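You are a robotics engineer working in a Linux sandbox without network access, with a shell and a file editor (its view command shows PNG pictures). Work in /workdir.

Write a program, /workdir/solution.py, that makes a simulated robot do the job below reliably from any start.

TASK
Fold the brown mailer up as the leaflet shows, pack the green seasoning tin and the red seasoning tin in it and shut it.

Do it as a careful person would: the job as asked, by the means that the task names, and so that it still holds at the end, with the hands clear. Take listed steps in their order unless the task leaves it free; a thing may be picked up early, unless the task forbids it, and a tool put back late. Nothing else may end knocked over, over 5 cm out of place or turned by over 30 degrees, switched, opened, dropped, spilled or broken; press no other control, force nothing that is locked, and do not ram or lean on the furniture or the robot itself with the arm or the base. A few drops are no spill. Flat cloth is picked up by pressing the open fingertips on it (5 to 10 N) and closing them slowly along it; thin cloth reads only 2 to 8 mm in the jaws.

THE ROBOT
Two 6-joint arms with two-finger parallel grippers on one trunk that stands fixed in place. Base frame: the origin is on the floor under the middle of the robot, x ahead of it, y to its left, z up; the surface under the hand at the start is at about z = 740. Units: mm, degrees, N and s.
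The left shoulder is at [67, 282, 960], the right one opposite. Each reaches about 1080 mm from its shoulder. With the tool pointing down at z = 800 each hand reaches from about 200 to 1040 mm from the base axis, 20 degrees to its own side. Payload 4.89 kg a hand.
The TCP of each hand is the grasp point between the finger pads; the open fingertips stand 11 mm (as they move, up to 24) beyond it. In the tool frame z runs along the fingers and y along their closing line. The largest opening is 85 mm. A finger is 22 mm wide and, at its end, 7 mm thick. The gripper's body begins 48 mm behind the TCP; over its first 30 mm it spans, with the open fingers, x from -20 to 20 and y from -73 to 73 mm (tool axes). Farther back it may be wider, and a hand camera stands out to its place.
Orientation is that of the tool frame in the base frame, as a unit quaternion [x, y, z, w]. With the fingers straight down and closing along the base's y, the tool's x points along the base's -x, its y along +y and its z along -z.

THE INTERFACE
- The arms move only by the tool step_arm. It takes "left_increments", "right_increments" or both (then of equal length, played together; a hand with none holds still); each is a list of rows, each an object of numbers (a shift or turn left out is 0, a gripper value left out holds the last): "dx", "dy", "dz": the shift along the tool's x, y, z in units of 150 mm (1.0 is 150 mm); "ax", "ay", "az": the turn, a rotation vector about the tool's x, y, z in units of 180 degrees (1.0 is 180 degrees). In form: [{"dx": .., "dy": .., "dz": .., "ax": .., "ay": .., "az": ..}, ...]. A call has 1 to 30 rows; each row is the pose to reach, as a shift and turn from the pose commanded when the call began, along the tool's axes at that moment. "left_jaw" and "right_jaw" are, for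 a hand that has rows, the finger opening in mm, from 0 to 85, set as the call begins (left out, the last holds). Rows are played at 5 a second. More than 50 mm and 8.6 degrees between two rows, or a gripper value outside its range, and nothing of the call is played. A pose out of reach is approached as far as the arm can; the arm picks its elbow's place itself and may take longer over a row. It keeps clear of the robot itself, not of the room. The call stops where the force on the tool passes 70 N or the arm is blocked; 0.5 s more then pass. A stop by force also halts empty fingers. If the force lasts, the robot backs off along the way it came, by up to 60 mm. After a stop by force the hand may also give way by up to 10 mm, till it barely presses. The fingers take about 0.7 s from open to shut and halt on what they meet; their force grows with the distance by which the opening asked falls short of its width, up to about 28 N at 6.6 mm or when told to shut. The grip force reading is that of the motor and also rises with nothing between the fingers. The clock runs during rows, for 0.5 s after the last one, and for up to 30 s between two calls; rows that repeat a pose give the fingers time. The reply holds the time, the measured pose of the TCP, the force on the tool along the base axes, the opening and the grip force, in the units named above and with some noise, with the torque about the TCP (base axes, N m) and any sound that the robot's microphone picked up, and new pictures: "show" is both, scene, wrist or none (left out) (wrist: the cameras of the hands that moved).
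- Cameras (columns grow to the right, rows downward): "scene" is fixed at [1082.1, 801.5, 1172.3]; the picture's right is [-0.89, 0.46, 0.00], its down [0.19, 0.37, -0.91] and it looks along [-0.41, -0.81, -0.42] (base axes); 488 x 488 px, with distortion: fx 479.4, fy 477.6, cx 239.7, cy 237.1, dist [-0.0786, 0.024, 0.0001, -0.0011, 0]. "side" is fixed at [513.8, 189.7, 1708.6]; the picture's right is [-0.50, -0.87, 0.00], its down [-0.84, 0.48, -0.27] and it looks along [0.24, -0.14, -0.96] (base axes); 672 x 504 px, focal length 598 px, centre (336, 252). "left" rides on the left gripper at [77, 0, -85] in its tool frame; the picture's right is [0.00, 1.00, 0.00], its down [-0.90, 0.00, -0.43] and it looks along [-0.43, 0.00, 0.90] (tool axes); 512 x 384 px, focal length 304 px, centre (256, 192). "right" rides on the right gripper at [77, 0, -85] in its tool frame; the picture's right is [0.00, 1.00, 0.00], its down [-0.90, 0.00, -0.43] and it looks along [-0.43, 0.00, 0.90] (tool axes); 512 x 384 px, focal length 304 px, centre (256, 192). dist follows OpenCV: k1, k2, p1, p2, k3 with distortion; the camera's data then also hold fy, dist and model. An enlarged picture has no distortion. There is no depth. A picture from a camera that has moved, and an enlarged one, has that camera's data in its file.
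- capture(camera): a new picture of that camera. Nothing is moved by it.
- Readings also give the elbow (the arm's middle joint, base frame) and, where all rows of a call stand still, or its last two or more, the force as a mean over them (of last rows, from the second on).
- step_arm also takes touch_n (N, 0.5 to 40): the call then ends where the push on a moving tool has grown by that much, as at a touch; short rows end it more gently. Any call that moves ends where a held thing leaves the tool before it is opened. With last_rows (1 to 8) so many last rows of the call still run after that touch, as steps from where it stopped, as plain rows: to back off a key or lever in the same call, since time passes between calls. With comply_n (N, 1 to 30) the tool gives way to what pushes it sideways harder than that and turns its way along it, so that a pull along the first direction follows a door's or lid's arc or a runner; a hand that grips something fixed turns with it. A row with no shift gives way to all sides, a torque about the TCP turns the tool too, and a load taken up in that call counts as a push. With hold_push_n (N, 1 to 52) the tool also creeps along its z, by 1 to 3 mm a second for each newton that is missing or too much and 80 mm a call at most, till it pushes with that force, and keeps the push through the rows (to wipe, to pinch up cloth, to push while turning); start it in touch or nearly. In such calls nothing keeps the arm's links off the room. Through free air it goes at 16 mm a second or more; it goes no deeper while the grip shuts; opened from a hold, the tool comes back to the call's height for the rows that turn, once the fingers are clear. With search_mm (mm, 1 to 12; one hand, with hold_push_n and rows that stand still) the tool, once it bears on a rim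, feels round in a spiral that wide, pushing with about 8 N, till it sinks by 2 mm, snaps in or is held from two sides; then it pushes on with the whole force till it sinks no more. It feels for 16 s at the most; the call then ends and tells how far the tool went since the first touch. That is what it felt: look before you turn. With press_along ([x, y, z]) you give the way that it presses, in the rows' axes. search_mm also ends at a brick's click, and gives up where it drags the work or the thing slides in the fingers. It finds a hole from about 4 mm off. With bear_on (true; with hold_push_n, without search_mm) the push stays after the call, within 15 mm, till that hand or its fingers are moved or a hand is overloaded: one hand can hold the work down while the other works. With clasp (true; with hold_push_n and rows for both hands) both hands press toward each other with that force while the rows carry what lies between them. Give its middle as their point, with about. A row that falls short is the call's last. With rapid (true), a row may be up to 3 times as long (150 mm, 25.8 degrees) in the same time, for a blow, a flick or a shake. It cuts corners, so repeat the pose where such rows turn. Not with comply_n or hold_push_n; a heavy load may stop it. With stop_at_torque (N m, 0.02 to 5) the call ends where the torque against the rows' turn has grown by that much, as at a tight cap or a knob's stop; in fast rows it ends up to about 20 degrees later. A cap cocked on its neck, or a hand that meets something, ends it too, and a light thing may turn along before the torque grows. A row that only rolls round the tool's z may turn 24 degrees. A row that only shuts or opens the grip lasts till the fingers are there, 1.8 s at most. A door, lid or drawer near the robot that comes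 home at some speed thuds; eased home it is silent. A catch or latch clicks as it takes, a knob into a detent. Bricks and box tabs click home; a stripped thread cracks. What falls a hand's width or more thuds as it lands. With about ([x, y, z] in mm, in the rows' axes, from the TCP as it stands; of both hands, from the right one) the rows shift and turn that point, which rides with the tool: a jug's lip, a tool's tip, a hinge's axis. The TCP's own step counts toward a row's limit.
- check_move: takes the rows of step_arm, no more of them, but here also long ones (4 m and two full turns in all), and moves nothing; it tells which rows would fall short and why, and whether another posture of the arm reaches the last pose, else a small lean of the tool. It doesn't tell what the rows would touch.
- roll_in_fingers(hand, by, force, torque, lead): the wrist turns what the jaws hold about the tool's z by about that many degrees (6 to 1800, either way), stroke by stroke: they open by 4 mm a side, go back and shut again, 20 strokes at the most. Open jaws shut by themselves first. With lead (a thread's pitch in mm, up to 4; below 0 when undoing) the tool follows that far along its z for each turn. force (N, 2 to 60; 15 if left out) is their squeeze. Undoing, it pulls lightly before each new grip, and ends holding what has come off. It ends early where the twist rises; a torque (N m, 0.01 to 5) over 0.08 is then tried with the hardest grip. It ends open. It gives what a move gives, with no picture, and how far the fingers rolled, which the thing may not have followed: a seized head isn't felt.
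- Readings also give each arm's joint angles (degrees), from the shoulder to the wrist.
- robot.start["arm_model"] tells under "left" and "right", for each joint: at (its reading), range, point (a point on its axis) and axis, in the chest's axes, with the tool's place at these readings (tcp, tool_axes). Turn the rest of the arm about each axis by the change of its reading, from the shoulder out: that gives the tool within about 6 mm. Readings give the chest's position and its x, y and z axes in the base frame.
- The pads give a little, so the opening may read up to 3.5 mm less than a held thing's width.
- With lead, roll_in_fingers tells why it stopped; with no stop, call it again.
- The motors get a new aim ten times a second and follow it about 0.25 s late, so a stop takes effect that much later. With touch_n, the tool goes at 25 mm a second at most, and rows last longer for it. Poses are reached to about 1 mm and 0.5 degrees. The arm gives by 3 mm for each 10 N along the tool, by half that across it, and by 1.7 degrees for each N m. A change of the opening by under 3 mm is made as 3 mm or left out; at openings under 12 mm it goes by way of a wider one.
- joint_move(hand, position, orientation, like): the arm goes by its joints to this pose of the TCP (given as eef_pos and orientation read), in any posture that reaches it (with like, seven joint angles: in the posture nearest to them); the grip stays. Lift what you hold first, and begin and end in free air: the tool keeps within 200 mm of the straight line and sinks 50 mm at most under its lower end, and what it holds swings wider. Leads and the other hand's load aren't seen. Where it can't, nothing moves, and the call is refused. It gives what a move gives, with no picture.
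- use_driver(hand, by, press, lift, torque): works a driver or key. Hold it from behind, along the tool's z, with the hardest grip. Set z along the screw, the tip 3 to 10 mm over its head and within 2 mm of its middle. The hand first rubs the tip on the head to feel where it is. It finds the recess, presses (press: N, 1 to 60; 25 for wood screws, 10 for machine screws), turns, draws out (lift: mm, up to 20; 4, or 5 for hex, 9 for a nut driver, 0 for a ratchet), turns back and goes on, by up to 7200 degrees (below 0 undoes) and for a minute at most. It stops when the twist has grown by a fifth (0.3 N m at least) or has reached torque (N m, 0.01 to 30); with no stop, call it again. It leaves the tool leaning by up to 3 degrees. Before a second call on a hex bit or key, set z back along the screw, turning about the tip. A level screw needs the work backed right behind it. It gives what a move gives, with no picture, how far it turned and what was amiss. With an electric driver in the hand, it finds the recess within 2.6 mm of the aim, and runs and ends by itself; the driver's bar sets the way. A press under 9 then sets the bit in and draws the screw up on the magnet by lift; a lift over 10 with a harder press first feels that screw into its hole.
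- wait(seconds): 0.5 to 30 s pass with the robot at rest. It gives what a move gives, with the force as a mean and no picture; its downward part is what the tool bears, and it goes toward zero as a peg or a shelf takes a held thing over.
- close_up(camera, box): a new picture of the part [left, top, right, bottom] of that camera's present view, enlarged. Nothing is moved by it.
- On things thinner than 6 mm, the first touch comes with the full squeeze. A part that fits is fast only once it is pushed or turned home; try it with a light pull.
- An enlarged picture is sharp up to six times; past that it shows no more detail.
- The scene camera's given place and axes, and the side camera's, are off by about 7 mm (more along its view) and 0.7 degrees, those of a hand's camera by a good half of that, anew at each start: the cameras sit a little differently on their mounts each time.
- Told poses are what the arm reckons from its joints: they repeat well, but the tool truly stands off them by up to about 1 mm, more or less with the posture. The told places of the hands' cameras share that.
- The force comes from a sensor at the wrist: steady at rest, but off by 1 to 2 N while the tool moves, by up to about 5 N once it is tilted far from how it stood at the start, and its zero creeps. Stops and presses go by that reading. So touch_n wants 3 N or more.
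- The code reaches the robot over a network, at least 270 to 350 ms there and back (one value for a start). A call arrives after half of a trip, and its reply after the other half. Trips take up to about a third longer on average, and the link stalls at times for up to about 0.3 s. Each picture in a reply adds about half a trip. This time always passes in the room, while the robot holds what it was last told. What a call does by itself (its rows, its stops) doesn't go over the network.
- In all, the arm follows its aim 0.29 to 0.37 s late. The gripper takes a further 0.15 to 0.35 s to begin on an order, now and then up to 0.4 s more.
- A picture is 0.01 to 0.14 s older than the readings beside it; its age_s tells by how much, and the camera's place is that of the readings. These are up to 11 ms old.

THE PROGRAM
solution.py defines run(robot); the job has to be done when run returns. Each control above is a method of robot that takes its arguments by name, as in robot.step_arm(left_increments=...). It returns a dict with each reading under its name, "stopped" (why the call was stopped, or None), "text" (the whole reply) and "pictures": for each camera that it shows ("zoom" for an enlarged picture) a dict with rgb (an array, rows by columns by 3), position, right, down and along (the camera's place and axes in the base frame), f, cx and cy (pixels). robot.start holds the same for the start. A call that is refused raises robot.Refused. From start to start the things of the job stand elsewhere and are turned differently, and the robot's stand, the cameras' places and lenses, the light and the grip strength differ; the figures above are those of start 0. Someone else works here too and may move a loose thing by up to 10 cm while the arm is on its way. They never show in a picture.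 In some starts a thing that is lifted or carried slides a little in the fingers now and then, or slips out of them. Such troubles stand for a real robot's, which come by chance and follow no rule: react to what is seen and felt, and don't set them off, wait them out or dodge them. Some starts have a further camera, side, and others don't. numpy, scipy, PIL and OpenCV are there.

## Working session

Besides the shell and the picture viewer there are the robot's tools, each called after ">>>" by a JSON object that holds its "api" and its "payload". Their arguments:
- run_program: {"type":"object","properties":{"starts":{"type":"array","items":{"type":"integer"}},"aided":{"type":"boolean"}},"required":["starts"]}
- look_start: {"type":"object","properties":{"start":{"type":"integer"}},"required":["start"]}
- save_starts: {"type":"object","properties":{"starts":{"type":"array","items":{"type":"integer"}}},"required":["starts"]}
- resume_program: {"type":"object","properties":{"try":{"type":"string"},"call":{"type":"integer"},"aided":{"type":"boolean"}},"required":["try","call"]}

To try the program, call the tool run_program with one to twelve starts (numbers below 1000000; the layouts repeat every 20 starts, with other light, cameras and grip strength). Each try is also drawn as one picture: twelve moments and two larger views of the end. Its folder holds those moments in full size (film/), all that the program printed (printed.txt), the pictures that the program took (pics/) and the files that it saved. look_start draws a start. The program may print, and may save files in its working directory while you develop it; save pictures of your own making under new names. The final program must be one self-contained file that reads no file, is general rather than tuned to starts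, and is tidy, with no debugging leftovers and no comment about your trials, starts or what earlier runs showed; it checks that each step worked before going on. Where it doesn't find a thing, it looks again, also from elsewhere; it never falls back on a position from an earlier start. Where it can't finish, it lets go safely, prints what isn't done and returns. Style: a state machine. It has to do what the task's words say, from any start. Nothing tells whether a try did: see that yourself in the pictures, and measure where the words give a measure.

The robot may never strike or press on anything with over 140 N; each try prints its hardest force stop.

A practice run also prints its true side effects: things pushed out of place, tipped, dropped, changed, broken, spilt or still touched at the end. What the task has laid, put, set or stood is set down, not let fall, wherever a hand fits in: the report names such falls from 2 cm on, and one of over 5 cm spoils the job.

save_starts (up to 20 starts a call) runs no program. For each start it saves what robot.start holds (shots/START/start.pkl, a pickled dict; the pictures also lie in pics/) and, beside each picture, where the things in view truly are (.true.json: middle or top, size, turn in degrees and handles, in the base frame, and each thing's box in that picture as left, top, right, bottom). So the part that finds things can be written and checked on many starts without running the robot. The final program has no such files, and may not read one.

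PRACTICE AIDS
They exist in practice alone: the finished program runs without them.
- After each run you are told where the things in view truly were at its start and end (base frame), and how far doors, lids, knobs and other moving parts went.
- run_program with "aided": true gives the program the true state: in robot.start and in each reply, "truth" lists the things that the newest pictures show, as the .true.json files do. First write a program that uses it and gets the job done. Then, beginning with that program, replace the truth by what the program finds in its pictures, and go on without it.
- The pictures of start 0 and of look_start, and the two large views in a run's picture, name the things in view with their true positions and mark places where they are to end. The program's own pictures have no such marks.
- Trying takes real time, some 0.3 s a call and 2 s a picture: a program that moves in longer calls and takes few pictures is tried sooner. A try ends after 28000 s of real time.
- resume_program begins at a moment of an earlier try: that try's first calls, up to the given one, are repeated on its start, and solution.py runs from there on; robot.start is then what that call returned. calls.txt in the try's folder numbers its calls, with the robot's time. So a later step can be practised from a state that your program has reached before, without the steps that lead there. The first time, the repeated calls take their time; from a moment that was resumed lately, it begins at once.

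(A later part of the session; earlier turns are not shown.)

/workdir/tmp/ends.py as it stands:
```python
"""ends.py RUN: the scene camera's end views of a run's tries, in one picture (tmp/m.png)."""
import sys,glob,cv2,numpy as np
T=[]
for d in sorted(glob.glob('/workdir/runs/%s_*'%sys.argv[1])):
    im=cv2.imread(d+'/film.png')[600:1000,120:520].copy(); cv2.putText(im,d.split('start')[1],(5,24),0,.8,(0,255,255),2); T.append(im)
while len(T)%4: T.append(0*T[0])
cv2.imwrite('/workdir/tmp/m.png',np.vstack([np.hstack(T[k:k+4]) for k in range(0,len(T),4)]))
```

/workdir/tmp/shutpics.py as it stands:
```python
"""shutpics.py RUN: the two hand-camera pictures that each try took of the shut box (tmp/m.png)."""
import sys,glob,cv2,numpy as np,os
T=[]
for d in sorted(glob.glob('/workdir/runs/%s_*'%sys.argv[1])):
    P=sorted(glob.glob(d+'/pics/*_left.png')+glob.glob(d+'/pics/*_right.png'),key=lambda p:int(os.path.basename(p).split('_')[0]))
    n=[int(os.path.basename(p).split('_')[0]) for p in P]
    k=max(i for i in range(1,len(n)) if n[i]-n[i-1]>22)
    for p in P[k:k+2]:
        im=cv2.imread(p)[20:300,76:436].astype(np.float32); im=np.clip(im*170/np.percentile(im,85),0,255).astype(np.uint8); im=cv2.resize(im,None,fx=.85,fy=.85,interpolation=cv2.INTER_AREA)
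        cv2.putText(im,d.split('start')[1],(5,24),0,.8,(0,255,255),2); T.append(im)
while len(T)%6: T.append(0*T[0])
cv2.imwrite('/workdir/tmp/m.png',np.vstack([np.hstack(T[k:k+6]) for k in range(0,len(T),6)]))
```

View /workdir/tmp/m.png

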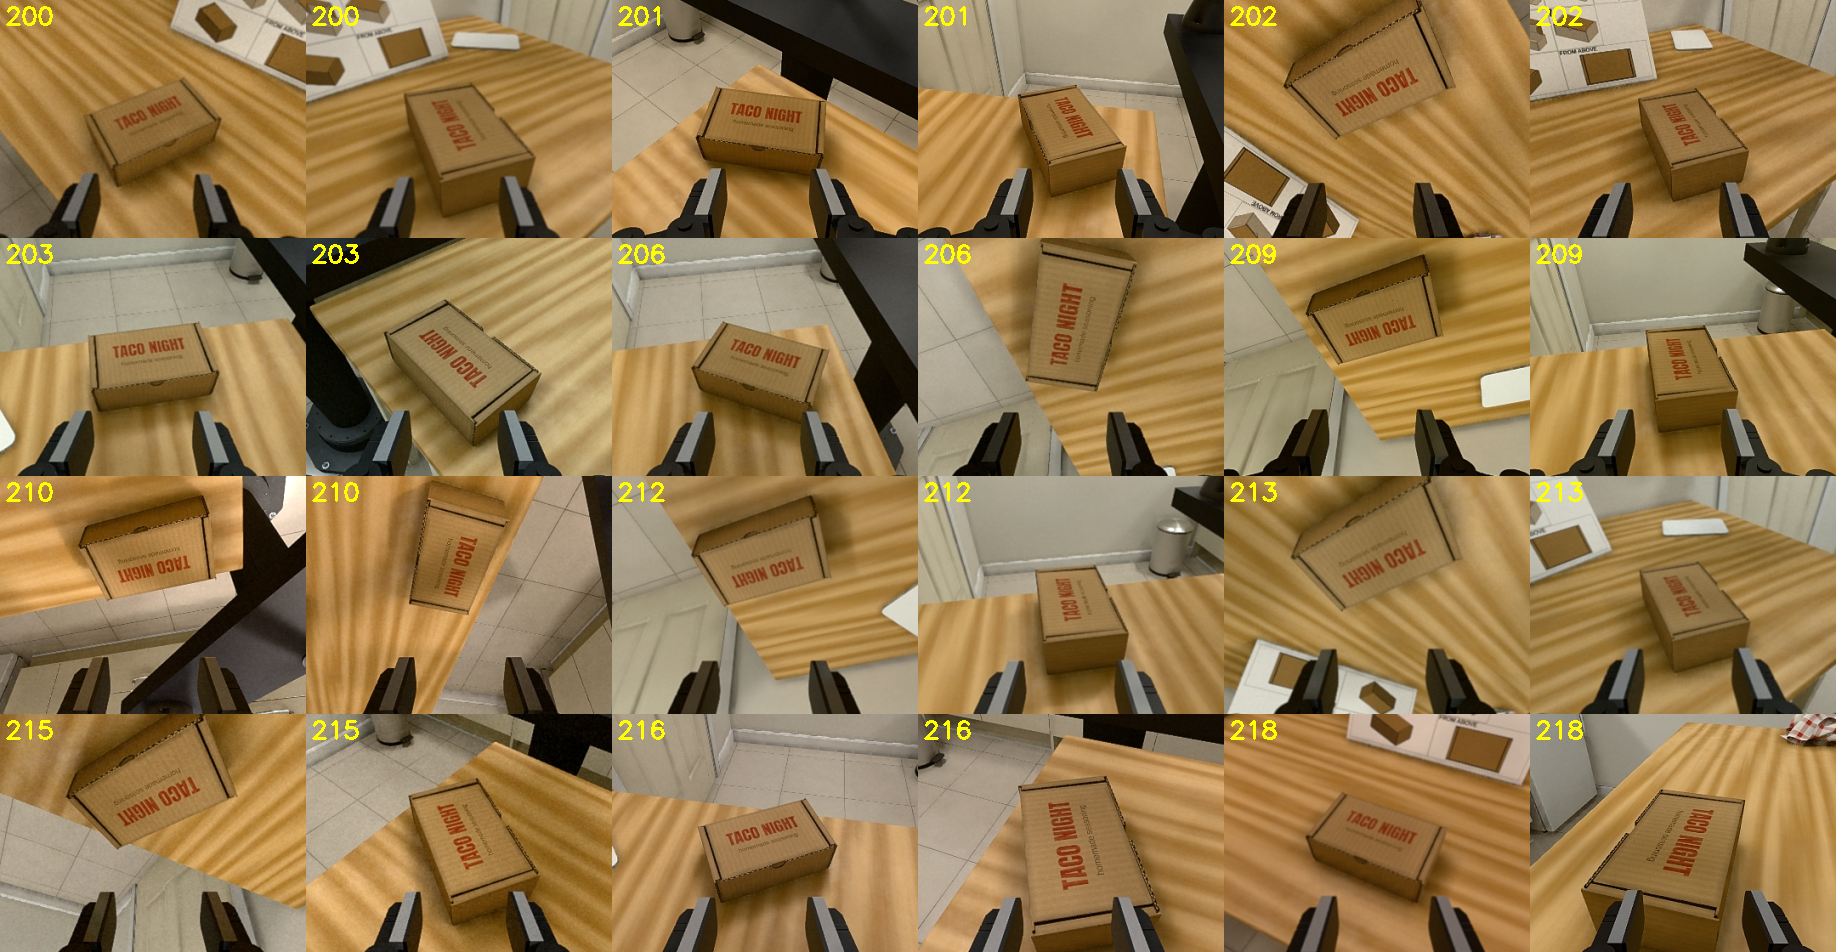

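>>> {"api": "run_program", "payload": {"starts": [204,205,207,208,211,214,217,219,223,229,221,236]}}

```text
start 204: the program ran to its end; ended at 2290 s after 658 calls; force stops 0; side effects: none; picture: runs/097_start204/film.png
truly, at the start (base frame, mm): brown mailer middle [801.0, 151.0, 741.0], turned -141.0 degrees; seasoning tin middle [644.0, -126.0, 756.0], turned 115.0 degrees; brown mailer inside top [804.0, 148.0, 743.0], turned -141.0 degrees; seasoning tin middle [553.0, -168.0, 756.0], turned 115.0 degrees; prep board middle [599.0, -147.0, 743.0], turned 115.0 degrees; brown mailer front wall middle [748.0, 218.0, 741.0], turned to 0.0 degrees (shut 90.0, open 0.0); brown mailer right front ear middle [660.0, 146.0, 741.0], turned to -0.0 degrees (shut 90.0, open 0.0); brown mailer right inner wall middle [650.0, 30.0, 741.0], turned to 0.0 degrees (shut 90.0, open 0.0); brown mailer left front ear middle [838.0, 288.0, 741.0], turned to -0.0 degrees (shut 90.0, open 0.0); brown mailer right lid wing middle [825.0, -47.0, 741.0], turned to 0.0 degrees (shut 90.0, open 0.0); brown mailer right back ear middle [765.0, 14.0, 741.0], turned to 0.0 degrees (shut 90.0, open 0.0); brown mailer right wall top middle [677.0, 51.0, 741.0], turned to 0.0 degrees (shut 90.0, open 0.0); brown mailer right outer wall middle [704.0, 73.0, 741.0], turned to -0.0 degrees (shut 90.0, open 0.0); brown mailer left outer wall middle [899.0, 229.0, 741.0], turned to -0.0 degrees (shut 90.0, open 0.0); brown mailer left wall top middle [926.0, 251.0, 741.0], turned to 0.0 degrees (shut 90.0, open 0.0); brown mailer back wall middle [855.0, 84.0, 741.0], turned to -0.0 degrees (shut 90.0, open 0.0)
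truly, at the end (base frame, mm): brown mailer middle [722.0, 51.0, 741.0], turned -61.0 degrees; seasoning tin middle [745.0, 17.0, 752.0], turned -151.0 degrees; brown mailer inside top [725.0, 53.0, 743.0], turned -61.0 degrees; seasoning tin middle [710.0, 82.0, 752.0], turned -150.0 degrees
truly, parts that move: brown mailer front wall turns from 90 (shut) to 0 (open) degrees: 0 at the start, 0 to 150.1 on the way, 89.3 at the end; brown mailer right front ear turns from 90 (shut) to 0 (open) degrees: -0 at the start, -35 to 152.9 on the way, 89.6 at the end; brown mailer right inner wall turns from 90 (shut) to 0 (open) degrees: 0 at the start, 0 to 109.2 on the way, 87 at the end; brown mailer left front ear turns from 90 (shut) to 0 (open) degrees: -0 at the start, -35 to 160.1 on the way, 89.5 at the end; brown mailer right lid wing turns from 90 (shut) to 0 (open) degrees: 0 at the start, 0 to 167.7 on the way, 97.5 at the end; brown mailer right back ear turns from 90 (shut) to 0 (open) degrees: 0 at the start, -27.8 to 153.5 on the way, 89.5 at the end; brown mailer right wall top turns from 90 (shut) to 0 (open) degrees: 0 at the start, 0 to 98 on the way, 92.3 at the end; brown mailer right outer wall turns from 90 (shut) to 0 (open) degrees: -0 at the start, -1.3 to 90.4 on the way, 89.6 at the end
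done: survey the table
done: move the board aside
done: calibrate the cameras on the blank
done: crease the front wall
done: crease the tuck flap
done: fold the back wall up
done: fold the front wall up
done: fold the first back ear in
done: fold the first front ear in
done: stand the walls upright
done: lean the lid clear of the first side
done: crease the first side
done: roll the first side over
done: fold the second back ear in
done: fold the second front ear in
done: lean the lid clear of the second side
done: crease the second side
done: roll the second side over
done: fold one wing in
done: fold the other wing in
done: fold the tuck flap
done: pack the green tin
done: pack the red tin
done: shut the lid
done: put the board back

start 205: the program ran to its end; ended at 2049 s after 619 calls; force stops 0; side effects: none; picture: runs/097_start205/film.png
truly, at the start (base frame, mm): brown mailer middle [825.0, 225.0, 741.0], turned -168.0 degrees; seasoning tin middle [507.0, 31.0, 756.0], turned -170.0 degrees; brown mailer inside top [825.0, 221.0, 743.0], turned -168.0 degrees; seasoning tin middle [524.0, -68.0, 756.0], turned -170.0 degrees; prep board middle [515.0, -18.0, 743.0], turned -170.0 degrees; brown mailer right front ear middle [695.0, 283.0, 741.0], turned to -0.0 degrees (shut 90.0, open 0.0); brown mailer right lid wing middle [758.0, 37.0, 741.0], turned to 0.0 degrees (shut 90.0, open 0.0); brown mailer front wall middle [806.0, 308.0, 741.0], turned to 0.0 degrees (shut 90.0, open 0.0); brown mailer right outer wall middle [702.0, 198.0, 741.0], turned to -0.0 degrees (shut 90.0, open 0.0); brown mailer right wall top middle [668.0, 191.0, 741.0], turned to 0.0 degrees (shut 90.0, open 0.0); brown mailer right inner wall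 middle [635.0, 183.0, 741.0], turned to 0.0 degrees (shut 90.0, open 0.0); brown mailer right back ear middle [732.0, 118.0, 741.0], turned to 0.0 degrees (shut 90.0, open 0.0); brown mailer tuck flap middle [878.0, -19.0, 741.0], turned to -0.0 degrees (shut 90.0, open 0.0); brown mailer left front ear middle [918.0, 332.0, 741.0], turned to -0.0 degrees (shut 90.0, open 0.0); brown mailer lid middle [861.0, 60.0, 741.0], turned to -0.0 degrees (shut 90.0, open 0.0)
truly, at the end (base frame, mm): brown mailer middle [671.0, 30.0, 741.0], turned -90.0 degrees; seasoning tin middle [676.0, -8.0, 752.0], turned 180.0 degrees; brown mailer inside top [675.0, 30.0, 743.0], turned -90.0 degrees; seasoning tin middle [676.0, 66.0, 752.0], turned 180.0 degrees
truly, parts that move: brown mailer right front ear turns from 90 (shut) to 0 (open) degrees: -0 at the start, -31 to 151.5 on the way, 89.5 at the end; brown mailer right lid wing turns from 90 (shut) to 0 (open) degrees: 0 at the start, 0 to 165.6 on the way, 97.4 at the end; brown mailer front wall turns from 90 (shut) to 0 (open) degrees: 0 at the start, 0 to 149.2 on the way, 89.3 at the end; brown mailer right outer wall turns from 90 (shut) to 0 (open) degrees: -0 at the start, -0.1 to 90.4 on the way, 89.6 at the end; brown mailer right wall top turns from 90 (shut) to 0 (open) degrees: 0 at the start, 0 to 99.2 on the way, 93.5 at the end; brown mailer right inner wall turns from 90 (shut) to 0 (open) degrees: 0 at the start, 0 to 103.9 on the way, 85.9 at the end; brown mailer right back ear turns from 90 (shut) to 0 (open) degrees: 0 at the start, -31.5 to 152.3 on the way, 89.5 at the end; brown mailer tuck flap turns from 90 (shut) to 0 (open) degrees: -0 at the start, -0 to 115.3 on the way, 89.5 at the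 end
done: survey the table
done: move the board aside
done: calibrate the cameras on the blank
done: crease the front wall
done: crease the tuck flap
done: fold the back wall up
done: fold the front wall up
done: fold the first back ear in
done: fold the first front ear in
done: stand the walls upright
done: lean the lid clear of the first side
done: crease the first side
done: roll the first side over
done: fold the second back ear in
done: fold the second front ear in
done: lean the lid clear of the second side
done: crease the second side
done: roll the second side over
done: fold one wing in
done: fold the other wing in
done: fold the tuck flap
done: pack the green tin
done: pack the red tin
done: shut the lid
done: put the board back

start 207: the program ran to its end; ended at 2339 s after 708 calls; force stops 0; side effects: none; picture: runs/097_start207/film.png
truly, at the start (base frame, mm): brown mailer middle [451.0, 598.0, 741.0], turned -100.0 degrees; seasoning tin middle [454.0, 136.0, 756.0], turned -10.0 degrees; brown mailer inside top [455.0, 598.0, 743.0], turned -100.0 degrees; seasoning tin middle [471.0, 235.0, 756.0], turned -10.0 degrees; brown mailer right outer wall middle [429.0, 475.0, 741.0], turned to -0.0 degrees (shut 90.0, open 0.0); brown mailer right front ear middle [349.0, 501.0, 741.0], turned to -0.0 degrees (shut 90.0, open 0.0); brown mailer right wall top middle [423.0, 441.0, 741.0], turned to 0.0 degrees (shut 90.0, open 0.0); brown mailer right back ear middle [514.0, 472.0, 741.0], turned to 0.0 degrees (shut 90.0, open 0.0); brown mailer front wall middle [367.0, 613.0, 741.0], turned to 0.0 degrees (shut 90.0, open 0.0); brown mailer right inner wall middle [417.0, 407.0, 741.0], turned to 0.0 degrees (shut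 90.0, open 0.0); brown mailer back wall middle [535.0, 583.0, 741.0], turned to -0.0 degrees (shut 90.0, open 0.0); prep board middle [463.0, 185.0, 743.0], turned -10.0 degrees; brown mailer right lid wing middle [600.0, 465.0, 741.0], turned to 0.0 degrees (shut 90.0, open 0.0); brown mailer lid middle [618.0, 569.0, 741.0], turned to -0.0 degrees (shut 90.0, open 0.0); brown mailer left outer wall middle [473.0, 721.0, 741.0], turned to -0.0 degrees (shut 90.0, open 0.0); brown mailer left front ear middle [388.0, 725.0, 741.0], turned to -0.0 degrees (shut 90.0, open 0.0)
truly, at the end (base frame, mm): brown mailer middle [629.0, 278.0, 741.0], turned -91.0 degrees; seasoning tin middle [632.0, 238.0, 752.0], turned -1.0 degrees; brown mailer inside top [633.0, 278.0, 743.0], turned -91.0 degrees; seasoning tin middle [634.0, 313.0, 752.0], turned 0.0 degrees
truly, parts that move: brown mailer right outer wall turns from 90 (shut) to 0 (open) degrees: -0 at the start, -0 to 90.5 on the way, 89.6 at the end; brown mailer right front ear turns from 90 (shut) to 0 (open) degrees: -0 at the start, -34.9 to 159.6 on the way, 90 at the end; brown mailer right wall top turns from 90 (shut) to 0 (open) degrees: 0 at the start, 0 to 98.3 on the way, 93.6 at the end; brown mailer right back ear turns from 90 (shut) to 0 (open) degrees: 0 at the start, -27.6 to 164.3 on the way, 89.9 at the end; brown mailer front wall turns from 90 (shut) to 0 (open) degrees: 0 at the start, 0 to 150.1 on the way, 89.3 at the end; brown mailer right inner wall turns from 90 (shut) to 0 (open) degrees: 0 at the start, 0 to 108.3 on the way, 85.7 at the end; brown mailer back wall turns from 90 (shut) to 0 (open) degrees: -0 at the start, -0 to 147.6 on the way, 91 at the end; brown mailer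 right lid wing turns from 90 (shut) to 0 (open) degrees: 0 at the start, -1.2 to 171.9 on the way, 101.9 at the end
done: survey the table
done: move the board aside
done: calibrate the cameras on the blank
done: crease the front wall
trouble (crease the tuck flap): the edge still lies on the table
trouble (crease the tuck flap): the edge still lies on the table
done: crease the tuck flap
done: fold the back wall up
done: fold the front wall up
done: fold the first back ear in
done: fold the first front ear in
done: stand the walls upright
done: lean the lid clear of the first side
done: crease the first side
done: roll the first side over
done: fold the second back ear in
done: fold the second front ear in
done: lean the lid clear of the second side
done: crease the second side
done: roll the second side over
done: fold one wing in
done: fold the other wing in
done: fold the tuck flap
done: pack the green tin
done: pack the red tin
done: shut the lid
done: put the board back

start 208: the program ran to its end; ended at 2064 s after 603 calls; force stops 0; side effects: none; picture: runs/097_start208/film.png
truly, at the start (base frame, mm): brown mailer middle [781.0, 228.0, 741.0], turned -159.0 degrees; seasoning tin middle [590.0, -76.0, 756.0], turned -92.0 degrees; brown mailer inside top [782.0, 224.0, 743.0], turned -159.0 degrees; seasoning tin middle [690.0, -79.0, 756.0], turned -92.0 degrees; brown mailer right front ear middle [645.0, 267.0, 741.0], turned to -0.0 degrees (shut 90.0, open 0.0); brown mailer right wall top middle [631.0, 172.0, 741.0], turned to 0.0 degrees (shut 90.0, open 0.0); brown mailer right inner wall middle [599.0, 160.0, 741.0], turned to 0.0 degrees (shut 90.0, open 0.0); prep board middle [640.0, -77.0, 743.0], turned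 -92.0 degrees; brown mailer front wall middle [751.0, 308.0, 741.0], turned to 0.0 degrees (shut 90.0, open 0.0); brown mailer right outer wall middle [664.0, 184.0, 741.0], turned to -0.0 degrees (shut 90.0, open 0.0); brown mailer right back ear middle [704.0, 109.0, 741.0], turned to 0.0 degrees (shut 90.0, open 0.0); brown mailer left front ear middle [858.0, 347.0, 741.0], turned to -0.0 degrees (shut 90.0, open 0.0); brown mailer right lid wing middle [742.0, 32.0, 741.0], turned to 0.0 degrees (shut 90.0, open 0.0); brown mailer back wall middle [811.0, 148.0, 741.0], turned to -0.0 degrees (shut 90.0, open 0.0); brown mailer left outer wall middle [898.0, 272.0, 741.0], turned to -0.0 degrees (shut 90.0, open 0.0); brown mailer tuck flap middle [869.0, -5.0, 741.0], turned to -0.0 degrees (shut 90.0, open 0.0)
truly, at the end (base frame, mm): brown mailer middle [728.0, 153.0, 741.0], turned -59.0 degrees; seasoning tin middle [752.0, 122.0, 752.0], turned 32.0 degrees; brown mailer inside top [731.0, 155.0, 743.0], turned -59.0 degrees; seasoning tin middle [713.0, 185.0, 752.0], turned 31.0 degrees
truly, parts that move: brown mailer right front ear turns from 90 (shut) to 0 (open) degrees: -0 at the start, -27.9 to 160.9 on the way, 90 at the end; brown mailer right wall top turns from 90 (shut) to 0 (open) degrees: 0 at the start, 0 to 98.2 on the way, 93.4 at the end; brown mailer right inner wall turns from 90 (shut) to 0 (open) degrees: 0 at the start, 0 to 109.8 on the way, 86 at the end; brown mailer front wall turns from 90 (shut) to 0 (open) degrees: 0 at the start, 0 to 148.5 on the way, 89.2 at the end; brown mailer right outer wall turns from 90 (shut) to 0 (open) degrees: -0 at the start, -0 to 90.5 on the way, 89.6 at the end; brown mailer right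 back ear turns from 90 (shut) to 0 (open) degrees: 0 at the start, -33.9 to 161.2 on the way, 90.1 at the end; brown mailer left front ear turns from 90 (shut) to 0 (open) degrees: -0 at the start, -27.9 to 154 on the way, 89.5 at the end; brown mailer right lid wing turns from 90 (shut) to 0 (open) degrees: 0 at the start, 0 to 168.9 on the way, 99.5 at the end
done: survey the table
done: move the board aside
done: calibrate the cameras on the blank
done: crease the front wall
trouble (crease the tuck flap): the edge still lies on the table
done: crease the tuck flap
done: fold the back wall up
done: fold the front wall up
done: fold the first back ear in
done: fold the first front ear in
done: stand the walls upright
done: lean the lid clear of the first side
done: crease the first side
done: roll the first side over
done: fold the second back ear in
done: fold the second front ear in
done: lean the lid clear of the second side
done: crease the second side
done: roll the second side over
done: fold one wing in
done: fold the other wing in
done: fold the tuck flap
done: pack the green tin
done: pack the red tin
done: shut the lid
done: put the board back

start 211: the program ran to its end; ended at 1094 s after 328 calls; force stops 0; side effects: none; picture: runs/097_start211/film.png
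truly, at the start (base frame, mm): brown mailer middle [760.0, 51.0, 741.0], turned -156.0 degrees; seasoning tin middle [537.0, -138.0, 756.0], turned -166.0 degrees; brown mailer inside top [762.0, 47.0, 743.0], turned -156.0 degrees; seasoning tin middle [562.0, -235.0, 756.0], turned -166.0 degrees; brown mailer right front ear middle [622.0, 83.0, 741.0], turned to -0.0 degrees (shut 90.0, open 0.0); prep board middle [550.0, -186.0, 743.0], turned -166.0 degrees; brown mailer front wall middle [726.0, 129.0, 741.0], turned to 0.0 degrees (shut 90.0, open 0.0); brown mailer right wall top middle [613.0, -13.0, 741.0], turned to 0.0 degrees (shut 90.0, open 0.0); brown mailer right outer wall middle [645.0, 1.0, 741.0], turned to -0.0 degrees (shut 90.0, open 0.0); brown mailer right inner wall middle [582.0, -26.0, 741.0], turned to 0.0 degrees (shut 90.0, open 0.0); brown mailer right back ear middle [689.0, -72.0, 741.0], turned to 0.0 degrees (shut 90.0, open 0.0); brown mailer right lid wing middle [731.0, -147.0, 741.0], turned to 0.0 degrees (shut 90.0, open 0.0); brown mailer left front ear middle [831.0, 174.0, 741.0], turned to -0.0 degrees (shut 90.0, open 0.0); brown mailer back wall middle [794.0, -28.0, 741.0], turned to -0.0 degrees (shut 90.0, open 0.0); brown mailer left outer wall middle [875.0, 101.0, 741.0], turned to -0.0 degrees (shut 90.0, open 0.0)
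truly, at the end (base frame, mm): brown mailer middle [748.0, 29.0, 742.0], turned -119.0 degrees; seasoning tin middle [532.0, -142.0, 756.0], turned -166.0 degrees; brown mailer inside top [751.0, 27.0, 743.0], turned -119.0 degrees; seasoning tin middle [559.0, -239.0, 756.0], turned -166.0 degrees
truly, parts that move: brown mailer right front ear turns from 90 (shut) to 0 (open) degrees: -0 at the start, -0 to -0 on the way, 0 at the end; brown mailer front wall turns from 90 (shut) to 0 (open) degrees: 0 at the start, 0 to 14.1 on the way, 14.1 at the end; brown mailer right wall top turns from 90 (shut) to 0 (open) degrees: 0 at the start, 0 to 0.6 on the way, 0.4 at the end; brown mailer right outer wall turns from 90 (shut) to 0 (open) degrees: -0 at the start, -0.1 to 0.2 on the way, -0 at the end; brown mailer right inner wall turns from 90 (shut) to 0 (open) degrees: 0 at the start, 0 to 0 on the way, -0 at the end; brown mailer right back ear turns from 90 (shut) to 0 (open) degrees: 0 at the start, -27.8 to 0.1 on the way, -13.1 at the end; brown mailer right lid wing turns from 90 (shut) to 0 (open) degrees: 0 at the start, 0 to 0.1 on the way, 0.1 at the end; brown mailer left front ear turns from 90 (shut) to 0 (open) degrees: -0 at the start, -0 to -0 on the way, 0 at the end
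done: survey the table
done: move the board aside
done: calibrate the cameras on the blank
done: crease the front wall
done: crease the tuck flap
done: fold the back wall up
trouble (fold the front wall up): the right hand finds nothing to press on
trouble (fold the front wall up): the right hand finds nothing to press on
trouble (fold the front wall up): the right hand finds nothing to press on
trouble (fold the front wall up): the right hand finds nothing to press on
trouble (fold the front wall up): the right hand finds nothing to press on
trouble (fold the front wall up): the right hand finds nothing to press on
NOT DONE: fold the front wall up; fold the first back ear in; fold the first front ear in; stand the walls upright; lean the lid clear of the first side; crease the first side; roll the first side over; fold the second back ear in; fold the second front ear in; lean the lid clear of the second side; crease the second side; roll the second side over; fold one wing in; fold the other wing in; fold the tuck flap; pack the green tin; pack the red tin; shut the lid

start 214: the program ran to its end; ended at 2036 s after 618 calls; force stops 0; side effects: none; picture: runs/097_start214/film.png
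truly, at the start (base frame, mm): brown mailer middle [800.0, 112.0, 741.0], turned -136.0 degrees; seasoning tin middle [664.0, -176.0, 756.0], turned -173.0 degrees; brown mailer inside top [803.0, 109.0, 743.0], turned -136.0 degrees; seasoning tin middle [677.0, -275.0, 756.0], turned -173.0 degrees; prep board middle [670.0, -225.0, 743.0], turned -173.0 degrees; brown mailer right inner wall middle [660.0, -22.0, 741.0], turned to 0.0 degrees (shut 90.0, open 0.0); brown mailer right front ear middle [660.0, 94.0, 741.0], turned to -0.0 degrees (shut 90.0, open 0.0); brown mailer front wall middle [741.0, 173.0, 741.0], turned to 0.0 degrees (shut 90.0, open 0.0); brown mailer right wall top middle [685.0, 1.0, 741.0], turned to 0.0 degrees (shut 90.0, open 0.0); brown mailer right outer wall middle [710.0, 26.0, 741.0], turned to -0.0 degrees (shut 90.0, open 0.0); brown mailer left front ear middle [824.0, 251.0, 741.0], turned to -0.0 degrees (shut 90.0, open 0.0); brown mailer right back ear middle [776.0, -28.0, 741.0], turned to 0.0 degrees (shut 90.0, open 0.0); brown mailer left outer wall middle [891.0, 198.0, 741.0], turned to -0.0 degrees (shut 90.0, open 0.0); brown mailer right lid wing middle [841.0, -83.0, 741.0], turned to 0.0 degrees (shut 90.0, open 0.0); brown mailer back wall middle [859.0, 50.0, 741.0], turned to -0.0 degrees (shut 90.0, open 0.0); brown mailer left wall top middle [916.0, 222.0, 741.0], turned to 0.0 degrees (shut 90.0, open 0.0)
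truly, at the end (base frame, mm): brown mailer middle [698.0, 23.0, 741.0], turned -45.0 degrees; seasoning tin middle [730.0, -3.0, 752.0], turned -135.0 degrees; brown mailer inside top [701.0, 26.0, 743.0], turned -45.0 degrees; seasoning tin middle [678.0, 51.0, 752.0], turned -135.0 degrees
truly, parts that move: brown mailer right inner wall turns from 90 (shut) to 0 (open) degrees: 0 at the start, 0 to 109.5 on the way, 85.9 at the end; brown mailer right front ear turns from 90 (shut) to 0 (open) degrees: -0 at the start, -30.4 to 152.5 on the way, 89.5 at the end; brown mailer front wall turns from 90 (shut) to 0 (open) degrees: 0 at the start, 0 to 149.1 on the way, 89.3 at the end; brown mailer right wall top turns from 90 (shut) to 0 (open) degrees: 0 at the start, 0 to 98.8 on the way, 93.4 at the end; brown mailer right outer wall turns from 90 (shut) to 0 (open) degrees: -0 at the start, -0 to 90.4 on the way, 89.6 at the end; brown mailer left front ear turns from 90 (shut) to 0 (open) degrees: -0 at the start, -30.4 to 162.3 on the way, 89.5 at the end; brown mailer right back ear turns from 90 (shut) to 0 (open) degrees: 0 at the start, -27.8 to 152.6 on the way, 89.5 at the end; brown mailer left outer wall turns from 90 (shut) to 0 (open) degrees: -0 at the start, -0.1 to 90.6 on the way, 89.6 at the end
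done: survey the table
done: move the board aside
done: calibrate the cameras on the blank
done: crease the front wall
done: crease the tuck flap
done: fold the back wall up
done: fold the front wall up
done: fold the first back ear in
done: fold the first front ear in
done: stand the walls upright
done: lean the lid clear of the first side
done: crease the first side
done: roll the first side over
done: fold the second back ear in
done: fold the second front ear in
done: lean the lid clear of the second side
done: crease the second side
done: roll the second side over
done: fold one wing in
done: fold the other wing in
done: fold the tuck flap
done: pack the green tin
done: pack the red tin
done: shut the lid
done: put the board back

start 217: the program ran to its end; ended at 2452 s after 725 calls; force stops 0; side effects: none; picture: runs/097_start217/film.png
truly, at the start (base frame, mm): brown mailer middle [394.0, 575.0, 741.0], turned -68.0 degrees; seasoning tin middle [481.0, 201.0, 756.0], turned 116.0 degrees; brown mailer inside top [397.0, 577.0, 743.0], turned -68.0 degrees; seasoning tin middle [391.0, 157.0, 756.0], turned 116.0 degrees; brown mailer right outer wall middle [441.0, 460.0, 741.0], turned to -0.0 degrees (shut 90.0, open 0.0); brown mailer right wall top middle [454.0, 428.0, 741.0], turned to 0.0 degrees (shut 90.0, open 0.0); brown mailer right front ear middle [359.0, 438.0, 741.0], turned to -0.0 degrees (shut 90.0, open 0.0); brown mailer right back ear middle [515.0, 502.0, 741.0], turned to 0.0 degrees (shut 90.0, open 0.0); brown mailer right inner wall middle [467.0, 396.0, 741.0], turned to 0.0 degrees (shut 90.0, open 0.0); brown mailer front wall middle [315.0, 543.0, 741.0], turned to 0.0 degrees (shut 90.0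, open 0.0); brown mailer back wall middle [473.0, 608.0, 741.0], turned to -0.0 degrees (shut 90.0, open 0.0); prep board middle [436.0, 179.0, 743.0], turned 116.0 degrees; brown mailer right lid wing middle [590.0, 543.0, 741.0], turned to 0.0 degrees (shut 90.0, open 0.0); brown mailer lid middle [550.0, 640.0, 741.0], turned to -0.0 degrees (shut 90.0, open 0.0); brown mailer left outer wall middle [346.0, 691.0, 741.0], turned to -0.0 degrees (shut 90.0, open 0.0); brown mailer left front ear middle [273.0, 649.0, 741.0], turned to -0.0 degrees (shut 90.0, open 0.0)
truly, at the end (base frame, mm): brown mailer middle [600.0, 350.0, 741.0], turned -60.0 degrees; seasoning tin middle [624.0, 316.0, 752.0], turned -150.0 degrees; seasoning tin middle [586.0, 381.0, 752.0], turned -150.0 degrees; brown mailer left wall top middle [555.0, 428.0, 804.0], turned to 93.6 degrees (shut 90.0, open 0.0); brown mailer left front ear middle [528.0, 413.0, 772.0], turned to 89.5 degrees (shut 90.0, open 0.0); brown mailer left outer wall middle [553.0, 431.0, 773.0], turned to 89.6 degrees (shut 90.0, open 0.0); brown mailer left lid wing middle [561.0, 419.0, 780.0], turned to 97.3 degrees (shut 90.0, open 0.0); brown mailer left inner wall middle [557.0, 425.0, 773.0], turned to 85.7 degrees (shut 90.0, open 0.0); brown mailer left back ear middle [580.0, 443.0, 771.0], turned to 89.5 degrees (shut 90.0, open 0.0)
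truly, parts that move: brown mailer right outer wall turns from 90 (shut) to 0 (open) degrees: -0 at the start, -0.1 to 90.6 on the way, 89.6 at the end; brown mailer right wall top turns from 90 (shut) to 0 (open) degrees: 0 at the start, 0 to 98.3 on the way, 93.6 at the end; brown mailer right front ear turns from 90 (shut) to 0 (open) degrees: -0 at the start, -28.4 to 161.9 on the way, 89.7 at the end; brown mailer right back ear turns from 90 (shut) to 0 (open) degrees: 0 at the start, -40.3 to 161.9 on the way, 89.7 at the end; brown mailer right inner wall turns from 90 (shut) to 0 (open) degrees: 0 at the start, 0 to 105.7 on the way, 85.8 at the end; brown mailer front wall turns from 90 (shut) to 0 (open) degrees: 0 at the start, 0 to 148.6 on the way, 89.3 at the end; brown mailer back wall turns from 90 (shut) to 0 (open) degrees: -0 at the start, -0 to 151.1 on the way, 91 at the end; brown mailer right lid wing turns from 90 (shut) to 0 (open) degrees: 0 at the start, 0 to 172 on the way, 101.5 at the end
done: survey the table
done: move the board aside
done: calibrate the cameras on the blank
done: crease the front wall
done: crease the tuck flap
done: fold the back wall up
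done: fold the front wall up
done: fold the first back ear in
done: fold the first front ear in
done: stand the walls upright
done: lean the lid clear of the first side
done: crease the first side
done: roll the first side over
done: fold the second back ear in
done: fold the second front ear in
done: lean the lid clear of the second side
done: crease the second side
done: roll the second side over
done: fold one wing in
done: fold the other wing in
done: fold the tuck flap
done: pack the green tin
trouble (pack the red tin): the left hand was stopped: stopped in row 7 (left hand): the held thing left the tool; the commanded pose is now the measured one
trouble (pack the red tin): the tin has slid in the fingers
trouble (pack the red tin): the left hand was stopped: stopped in row 19 (left hand): the held thing left the tool; the commanded pose is now the measured one
trouble (pack the red tin): the tin has slid in the fingers
done: pack the red tin
done: shut the lid
done: put the board back

start 219: the program ran to its end; ended at 2305 s after 663 calls; force stops 0; side effects: none; picture: runs/097_start219/film.png
truly, at the start (base frame, mm): brown mailer middle [755.0, 68.0, 741.0], turned -74.0 degrees; seasoning tin middle [629.0, -246.0, 756.0], turned 16.0 degrees; brown mailer inside top [759.0, 69.0, 743.0], turned -74.0 degrees; seasoning tin middle [602.0, -149.0, 756.0], turned 16.0 degrees; brown mailer left front ear middle [643.0, 154.0, 741.0], turned to -0.0 degrees (shut 90.0, open 0.0); brown mailer left outer wall middle [720.0, 188.0, 741.0], turned to -0.0 degrees (shut 90.0, open 0.0); brown mailer left wall top middle [710.0, 222.0, 741.0], turned to 0.0 degrees (shut 90.0, open 0.0); brown mailer left inner wall middle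 [701.0, 255.0, 741.0], turned to 0.0 degrees (shut 90.0, open 0.0); brown mailer front wall middle [674.0, 44.0, 741.0], turned to 0.0 degrees (shut 90.0, open 0.0); prep board middle [615.0, -198.0, 743.0], turned 16.0 degrees; brown mailer left back ear middle [804.0, 201.0, 741.0], turned to 0.0 degrees (shut 90.0, open 0.0); brown mailer back wall middle [838.0, 92.0, 741.0], turned to -0.0 degrees (shut 90.0, open 0.0); brown mailer right front ear middle [707.0, -65.0, 741.0], turned to -0.0 degrees (shut 90.0, open 0.0); brown mailer right inner wall middle [810.0, -118.0, 741.0], turned to 0.0 degrees (shut 90.0, open 0.0); brown mailer left lid wing middle [889.0, 217.0, 741.0], turned to 0.0 degrees (shut 90.0, open 0.0); brown mailer right outer wall middle [790.0, -52.0, 741.0], turned to -0.0 degrees (shut 90.0, open 0.0)
truly, at the end (base frame, mm): brown mailer middle [724.0, 29.0, 741.0], turned -136.0 degrees; seasoning tin middle [700.0, 0.0, 752.0], turned 134.0 degrees; brown mailer inside top [727.0, 26.0, 743.0], turned -136.0 degrees; seasoning tin middle [754.0, 51.0, 752.0], turned 134.0 degrees
truly, parts that move: brown mailer left front ear turns from 90 (shut) to 0 (open) degrees: -0 at the start, -34.7 to 150.9 on the way, 89.5 at the end; brown mailer left outer wall turns from 90 (shut) to 0 (open) degrees: -0 at the start, -1.7 to 90.4 on the way, 89.6 at the end; brown mailer left wall top turns from 90 (shut) to 0 (open) degrees: 0 at the start, 0 to 99 on the way, 93.3 at the end; brown mailer left inner wall turns from 90 (shut) to 0 (open) degrees: 0 at the start, 0 to 108.8 on the way, 86.1 at the end; brown mailer front wall turns from 90 (shut) to 0 (open) degrees: 0 at the start, 0 to 150.1 on the way, 89.3 at the end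; brown mailer left back ear turns from 90 (shut) to 0 (open) degrees: 0 at the start, -31.4 to 153.2 on the way, 89.5 at the end; brown mailer back wall turns from 90 (shut) to 0 (open) degrees: -0 at the start, -0 to 149 on the way, 91 at the end; brown mailer right front ear turns from 90 (shut) to 0 (open) degrees: -0 at the start, -34.7 to 162.3 on the way, 89.5 at the end
done: survey the table
done: move the board aside
done: calibrate the cameras on the blank
done: crease the front wall
done: crease the tuck flap
done: fold the back wall up
done: fold the front wall up
done: fold the first back ear in
done: fold the first front ear in
done: stand the walls upright
done: lean the lid clear of the first side
done: crease the first side
done: roll the first side over
done: fold the second back ear in
done: fold the second front ear in
done: lean the lid clear of the second side
done: crease the second side
done: roll the second side over
done: fold one wing in
done: fold the other wing in
done: fold the tuck flap
done: pack the green tin
done: pack the red tin
done: shut the lid
done: put the board back

start 223: the program ran to its end; ended at 2432 s after 706 calls; force stops 0; side effects: none; picture: runs/097_start223/film.png
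truly, at the start (base frame, mm): brown mailer middle [361.0, 694.0, 741.0], turned -97.0 degrees; seasoning tin middle [381.0, 298.0, 756.0], turned 31.0 degrees; brown mailer inside top [365.0, 693.0, 743.0], turned -97.0 degrees; seasoning tin middle [330.0, 384.0, 756.0], turned 31.0 degrees; brown mailer left front ear middle [291.0, 817.0, 741.0], turned to -0.0 degrees (shut 90.0, open 0.0); brown mailer left inner wall middle [384.0, 887.0, 741.0], turned to 0.0 degrees (shut 90.0, open 0.0); brown mailer left wall top middle [380.0, 853.0, 741.0], turned to 0.0 degrees (shut 90.0, open 0.0); brown mailer left outer wall middle [376.0, 818.0, 741.0], turned to -0.0 degrees (shut 90.0, open 0.0); brown mailer front wall middle [276.0, 704.0, 741.0], turned to 0.0 degrees (shut 90.0, open 0.0); brown mailer left back ear middle [458.0, 797.0, 741.0], turned to 0.0 degrees (shut 90.0, open 0.0); prep board middle [356.0, 341.0, 743.0], turned 31.0 degrees; brown mailer right front ear middle [263.0, 591.0, 741.0], turned to -0.0 degrees (shut 90.0, open 0.0); brown mailer back wall middle [446.0, 684.0, 741.0], turned to -0.0 degrees (shut 90.0, open 0.0)
truly, at the end (base frame, mm): brown mailer middle [498.0, 403.0, 741.0], turned -59.0 degrees; seasoning tin middle [521.0, 372.0, 752.0], turned 31.0 degrees; brown mailer inside top [502.0, 406.0, 743.0], turned -59.0 degrees; seasoning tin middle [484.0, 437.0, 752.0], turned 31.0 degrees; brown mailer left wall top middle [452.0, 481.0, 804.0], turned to 93.5 degrees (shut 90.0, open 0.0); brown mailer left lid wing middle [459.0, 470.0, 781.0], turned to 102.7 degrees (shut 90.0, open 0.0); brown mailer left front ear middle [426.0, 465.0, 772.0], turned to 89.5 degrees (shut 90.0, open 0.0); brown mailer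 left outer wall middle [450.0, 483.0, 773.0], turned to 89.6 degrees (shut 90.0, open 0.0); brown mailer left inner wall middle [454.0, 477.0, 773.0], turned to 85.8 degrees (shut 90.0, open 0.0); brown mailer left back ear middle [477.0, 496.0, 771.0], turned to 89.5 degrees (shut 90.0, open 0.0); brown mailer lid middle [499.0, 404.0, 803.0], turned to 90.1 degrees (shut 90.0, open 0.0); brown mailer tuck flap middle [454.0, 377.0, 774.0], turned to 89.5 degrees (shut 90.0, open 0.0); brown mailer front wall middle [452.0, 375.0, 773.0], turned to 89.3 degrees (shut 90.0, open 0.0); brown mailer back wall middle [544.0, 431.0, 773.0], turned to 91.0 degrees (shut 90.0, open 0.0); prep board middle [379.0, 349.0, 743.0], turned 42.0 degrees; brown mailer right wall top middle [545.0, 326.0, 804.0], turned to 92.8 degrees (shut 90.0, open 0.0)
truly, parts that move: brown mailer left front ear turns from 90 (shut) to 0 (open) degrees: -0 at the start, -37.7 to 162.2 on the way, 89.5 at the end; brown mailer left inner wall turns from 90 (shut) to 0 (open) degrees: 0 at the start, 0 to 107.5 on the way, 85.8 at the end; brown mailer left wall top turns from 90 (shut) to 0 (open) degrees: 0 at the start, 0 to 98.9 on the way, 93.5 at the end; brown mailer left outer wall turns from 90 (shut) to 0 (open) degrees: -0 at the start, -0 to 90.6 on the way, 89.6 at the end; brown mailer front wall turns from 90 (shut) to 0 (open) degrees: 0 at the start, 0 to 150.8 on the way, 89.3 at the end; brown mailer left back ear turns from 90 (shut) to 0 (open) degrees: 0 at the start, -28.7 to 165.6 on the way, 89.5 at the end; brown mailer right front ear turns from 90 (shut) to 0 (open) degrees: -0 at the start, -37.7 to 154.4 on the way, 89.7 at the end; brown mailer back wall turns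 from 90 (shut) to 0 (open) degrees: -0 at the start, -0 to 148.4 on the way, 91 at the end
done: survey the table
done: move the board aside
done: calibrate the cameras on the blank
done: crease the front wall
done: crease the tuck flap
done: fold the back wall up
done: fold the front wall up
done: fold the first back ear in
done: fold the first front ear in
done: stand the walls upright
done: lean the lid clear of the first side
done: crease the first side
done: roll the first side over
done: fold the second back ear in
done: fold the second front ear in
done: lean the lid clear of the second side
trouble (crease the second side): the edge still lies on the table
done: crease the second side
done: roll the second side over
done: fold one wing in
done: fold the other wing in
done: fold the tuck flap
done: pack the green tin
done: pack the red tin
done: shut the lid
trouble (put the board back): neither hand can move the thing on
trouble (put the board back): neither hand can move the thing on
trouble (put the board back): neither hand can move the thing on
trouble (put the board back): neither hand can move the thing on
trouble (put the board back): neither hand can move the thing on
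trouble (put the board back): neither hand can move the thing on
NOT DONE: put the board back

start 229: the program ran to its end; ended at 2356 s after 691 calls; force stops 0; side effects: none; picture: runs/097_start229/film.png
truly, at the start (base frame, mm): brown mailer middle [380.0, 720.0, 741.0], turned -81.0 degrees; seasoning tin middle [390.0, 391.0, 756.0], turned 178.0 degrees; brown mailer inside top [384.0, 721.0, 743.0], turned -81.0 degrees; seasoning tin middle [387.0, 291.0, 756.0], turned 178.0 degrees; brown mailer left front ear middle [279.0, 819.0, 741.0], turned to -0.0 degrees (shut 90.0, open 0.0); brown mailer left inner wall middle [349.0, 912.0, 741.0], turned to 0.0 degrees (shut 90.0, open 0.0); brown mailer left wall top middle [354.0, 878.0, 741.0], turned to 0.0 degrees (shut 90.0, open 0.0); brown mailer left outer wall middle [360.0, 843.0, 741.0], turned to -0.0 degrees (shut 90.0, open 0.0); brown mailer front wall middle [296.0, 706.0, 741.0], turned to 0.0 degrees (shut 90.0, open 0.0); brown mailer left back ear middle [445.0, 846.0, 741.0], turned to 0.0 degrees (shut 90.0, open 0.0); brown mailer back wall middle [465.0, 734.0, 741.0], turned to -0.0 degrees (shut 90.0, open 0.0); prep board middle [388.0, 341.0, 743.0], turned 178.0 degrees; brown mailer left lid wing middle [531.0, 851.0, 741.0], turned to 0.0 degrees (shut 90.0, open 0.0); brown mailer right front ear middle [316.0, 594.0, 741.0], turned to -0.0 degrees (shut 90.0, open 0.0)
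truly, at the end (base frame, mm): brown mailer middle [552.0, 204.0, 741.0], turned -88.0 degrees; seasoning tin middle [555.0, 165.0, 752.0], turned -179.0 degrees; brown mailer inside top [556.0, 204.0, 743.0], turned -88.0 degrees; seasoning tin middle [553.0, 240.0, 752.0], turned -178.0 degrees; prep board middle [400.0, 344.0, 743.0], turned 178.0 degrees
truly, parts that move: brown mailer left front ear turns from 90 (shut) to 0 (open) degrees: -0 at the start, -28.4 to 154.5 on the way, 89.5 at the end; brown mailer left inner wall turns from 90 (shut) to 0 (open) degrees: 0 at the start, 0 to 108.7 on the way, 87.3 at the end; brown mailer left wall top turns from 90 (shut) to 0 (open) degrees: 0 at the start, 0 to 98.2 on the way, 92 at the end; brown mailer left outer wall turns from 90 (shut) to 0 (open) degrees: -0 at the start, -0.6 to 90.4 on the way, 89.6 at the end; brown mailer front wall turns from 90 (shut) to 0 (open) degrees: 0 at the start, 0 to 148.6 on the way, 89.3 at the end; brown mailer left back ear turns from 90 (shut) to 0 (open) degrees: 0 at the start, -39 to 155.3 on the way, 89.5 at the end; brown mailer back wall turns from 90 (shut) to 0 (open) degrees: -0 at the start, -0 to 150.8 on the way, 91 at the end; brown mailer left lid wing turns from 90 (shut) to 0 (open) degrees: 0 at the start, 0 to 167.1 on the way, 98.7 at the end
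done: survey the table
done: move the board aside
done: calibrate the cameras on the blank
done: crease the front wall
done: crease the tuck flap
done: fold the back wall up
done: fold the front wall up
done: fold the first back ear in
done: fold the first front ear in
done: stand the walls upright
done: lean the lid clear of the first side
done: crease the first side
done: roll the first side over
done: fold the second back ear in
done: fold the second front ear in
done: lean the lid clear of the second side
done: crease the second side
done: roll the second side over
done: fold one wing in
done: fold the other wing in
trouble (fold the tuck flap): the tuck flap does not stay folded, with the lid leaning back
done: fold the tuck flap
done: pack the green tin
done: pack the red tin
done: shut the lid
done: put the board back

start 221: the program ran to its end; ended at 2130 s after 612 calls; force stops 0; side effects: none; picture: runs/097_start221/film.png
truly, at the start (base frame, mm): brown mailer middle [430.0, 621.0, 741.0], turned -57.0 degrees; seasoning tin middle [484.0, 333.0, 756.0], turned -120.0 degrees; brown mailer inside top [433.0, 623.0, 743.0], turned -57.0 degrees; seasoning tin middle [571.0, 284.0, 756.0], turned -120.0 degrees; brown mailer left inner wall middle [324.0, 784.0, 741.0], turned to 0.0 degrees (shut 90.0, open 0.0); brown mailer left wall top middle [342.0, 755.0, 741.0], turned to 0.0 degrees (shut 90.0, open 0.0); brown mailer left outer wall middle [361.0, 726.0, 741.0], turned to -0.0 degrees (shut 90.0, open 0.0); brown mailer left front ear middle [297.0, 670.0, 741.0], turned to -0.0 degrees (shut 90.0, open 0.0); brown mailer left back ear middle [438.0, 762.0, 741.0], turned to 0.0 degrees (shut 90.0, open 0.0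); brown mailer left lid wing middle [514.0, 802.0, 741.0], turned to 0.0 degrees (shut 90.0, open 0.0); brown mailer front wall middle [358.0, 574.0, 741.0], turned to 0.0 degrees (shut 90.0, open 0.0); brown mailer back wall middle [502.0, 668.0, 741.0], turned to -0.0 degrees (shut 90.0, open 0.0); brown mailer lid middle [572.0, 714.0, 741.0], turned to -0.0 degrees (shut 90.0, open 0.0); prep board middle [527.0, 309.0, 743.0], turned -120.0 degrees; brown mailer right front ear middle [422.0, 480.0, 741.0], turned to -0.0 degrees (shut 90.0, open 0.0); brown mailer right outer wall middle [498.0, 516.0, 741.0], turned to -0.0 degrees (shut 90.0, open 0.0)
truly, at the end (base frame, mm): brown mailer middle [449.0, 126.0, 741.0], turned -90.0 degrees; seasoning tin middle [451.0, 87.0, 752.0], turned 180.0 degrees; brown mailer inside top [453.0, 126.0, 743.0], turned -90.0 degrees; seasoning tin middle [451.0, 162.0, 752.0], turned -180.0 degrees
truly, parts that move: brown mailer left inner wall turns from 90 (shut) to 0 (open) degrees: 0 at the start, 0 to 109.4 on the way, 86.8 at the end; brown mailer left wall top turns from 90 (shut) to 0 (open) degrees: 0 at the start, 0 to 98.4 on the way, 92.5 at the end; brown mailer left outer wall turns from 90 (shut) to 0 (open) degrees: -0 at the start, -0 to 90.4 on the way, 89.6 at the end; brown mailer left front ear turns from 90 (shut) to 0 (open) degrees: -0 at the start, -33.6 to 149.7 on the way, 89.5 at the end; brown mailer left back ear turns from 90 (shut) to 0 (open) degrees: 0 at the start, -32.5 to 153.7 on the way, 89.5 at the end; brown mailer left lid wing turns from 90 (shut) to 0 (open) degrees: 0 at the start, 0 to 166.4 on the way, 97.7 at the end; brown mailer front wall turns from 90 (shut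) to 0 (open) degrees: 0 at the start, 0 to 149.8 on the way, 89.3 at the end; brown mailer back wall turns from 90 (shut) to 0 (open) degrees: -0 at the start, -0 to 149.3 on the way, 91 at the end
done: survey the table
done: move the board aside
done: calibrate the cameras on the blank
done: crease the front wall
done: crease the tuck flap
done: fold the back wall up
done: fold the front wall up
done: fold the first back ear in
done: fold the first front ear in
done: stand the walls upright
done: lean the lid clear of the first side
done: crease the first side
done: roll the first side over
done: fold the second back ear in
done: fold the second front ear in
done: lean the lid clear of the second side
done: crease the second side
done: roll the second side over
done: fold one wing in
done: fold the other wing in
done: fold the tuck flap
done: pack the green tin
done: pack the red tin
done: shut the lid
done: put the board back

start 236: the program ran to its end; ended at 2083 s after 607 calls; force stops 0; side effects: none; picture: runs/097_start236/film.png
truly, at the start (base frame, mm): brown mailer middle [420.0, 658.0, 741.0], turned -84.0 degrees; seasoning tin middle [465.0, 324.0, 756.0], turned -136.0 degrees; brown mailer inside top [424.0, 658.0, 743.0], turned -84.0 degrees; seasoning tin middle [534.0, 252.0, 756.0], turned -136.0 degrees; brown mailer right back ear middle [515.0, 553.0, 741.0], turned to 0.0 degrees (shut 90.0, open 0.0); brown mailer right outer wall middle [432.0, 534.0, 741.0], turned to -0.0 degrees (shut 90.0, open 0.0); brown mailer right wall top middle [436.0, 499.0, 741.0], turned to 0.0 degrees (shut 90.0, open 0.0); brown mailer right inner wall middle [439.0, 465.0, 741.0], turned to 0.0 degrees (shut 90.0, open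 0.0); brown mailer right lid wing middle [599.0, 570.0, 741.0], turned to 0.0 degrees (shut 90.0, open 0.0); brown mailer back wall middle [505.0, 666.0, 741.0], turned to -0.0 degrees (shut 90.0, open 0.0); brown mailer right front ear middle [347.0, 537.0, 741.0], turned to -0.0 degrees (shut 90.0, open 0.0); brown mailer lid middle [589.0, 675.0, 741.0], turned to -0.0 degrees (shut 90.0, open 0.0); brown mailer front wall middle [335.0, 650.0, 741.0], turned to 0.0 degrees (shut 90.0, open 0.0); brown mailer tuck flap middle [668.0, 682.0, 741.0], turned to -0.0 degrees (shut 90.0, open 0.0); brown mailer left back ear middle [493.0, 779.0, 741.0], turned to 0.0 degrees (shut 90.0, open 0.0); prep board middle [499.0, 288.0, 743.0], turned -136.0 degrees
truly, at the end (base frame, mm): brown mailer middle [526.0, 75.0, 741.0], turned -149.0 degrees; seasoning tin middle [495.0, 51.0, 752.0], turned 121.0 degrees; brown mailer inside top [528.0, 71.0, 743.0], turned -149.0 degrees; seasoning tin middle [559.0, 89.0, 752.0], turned 120.0 degrees
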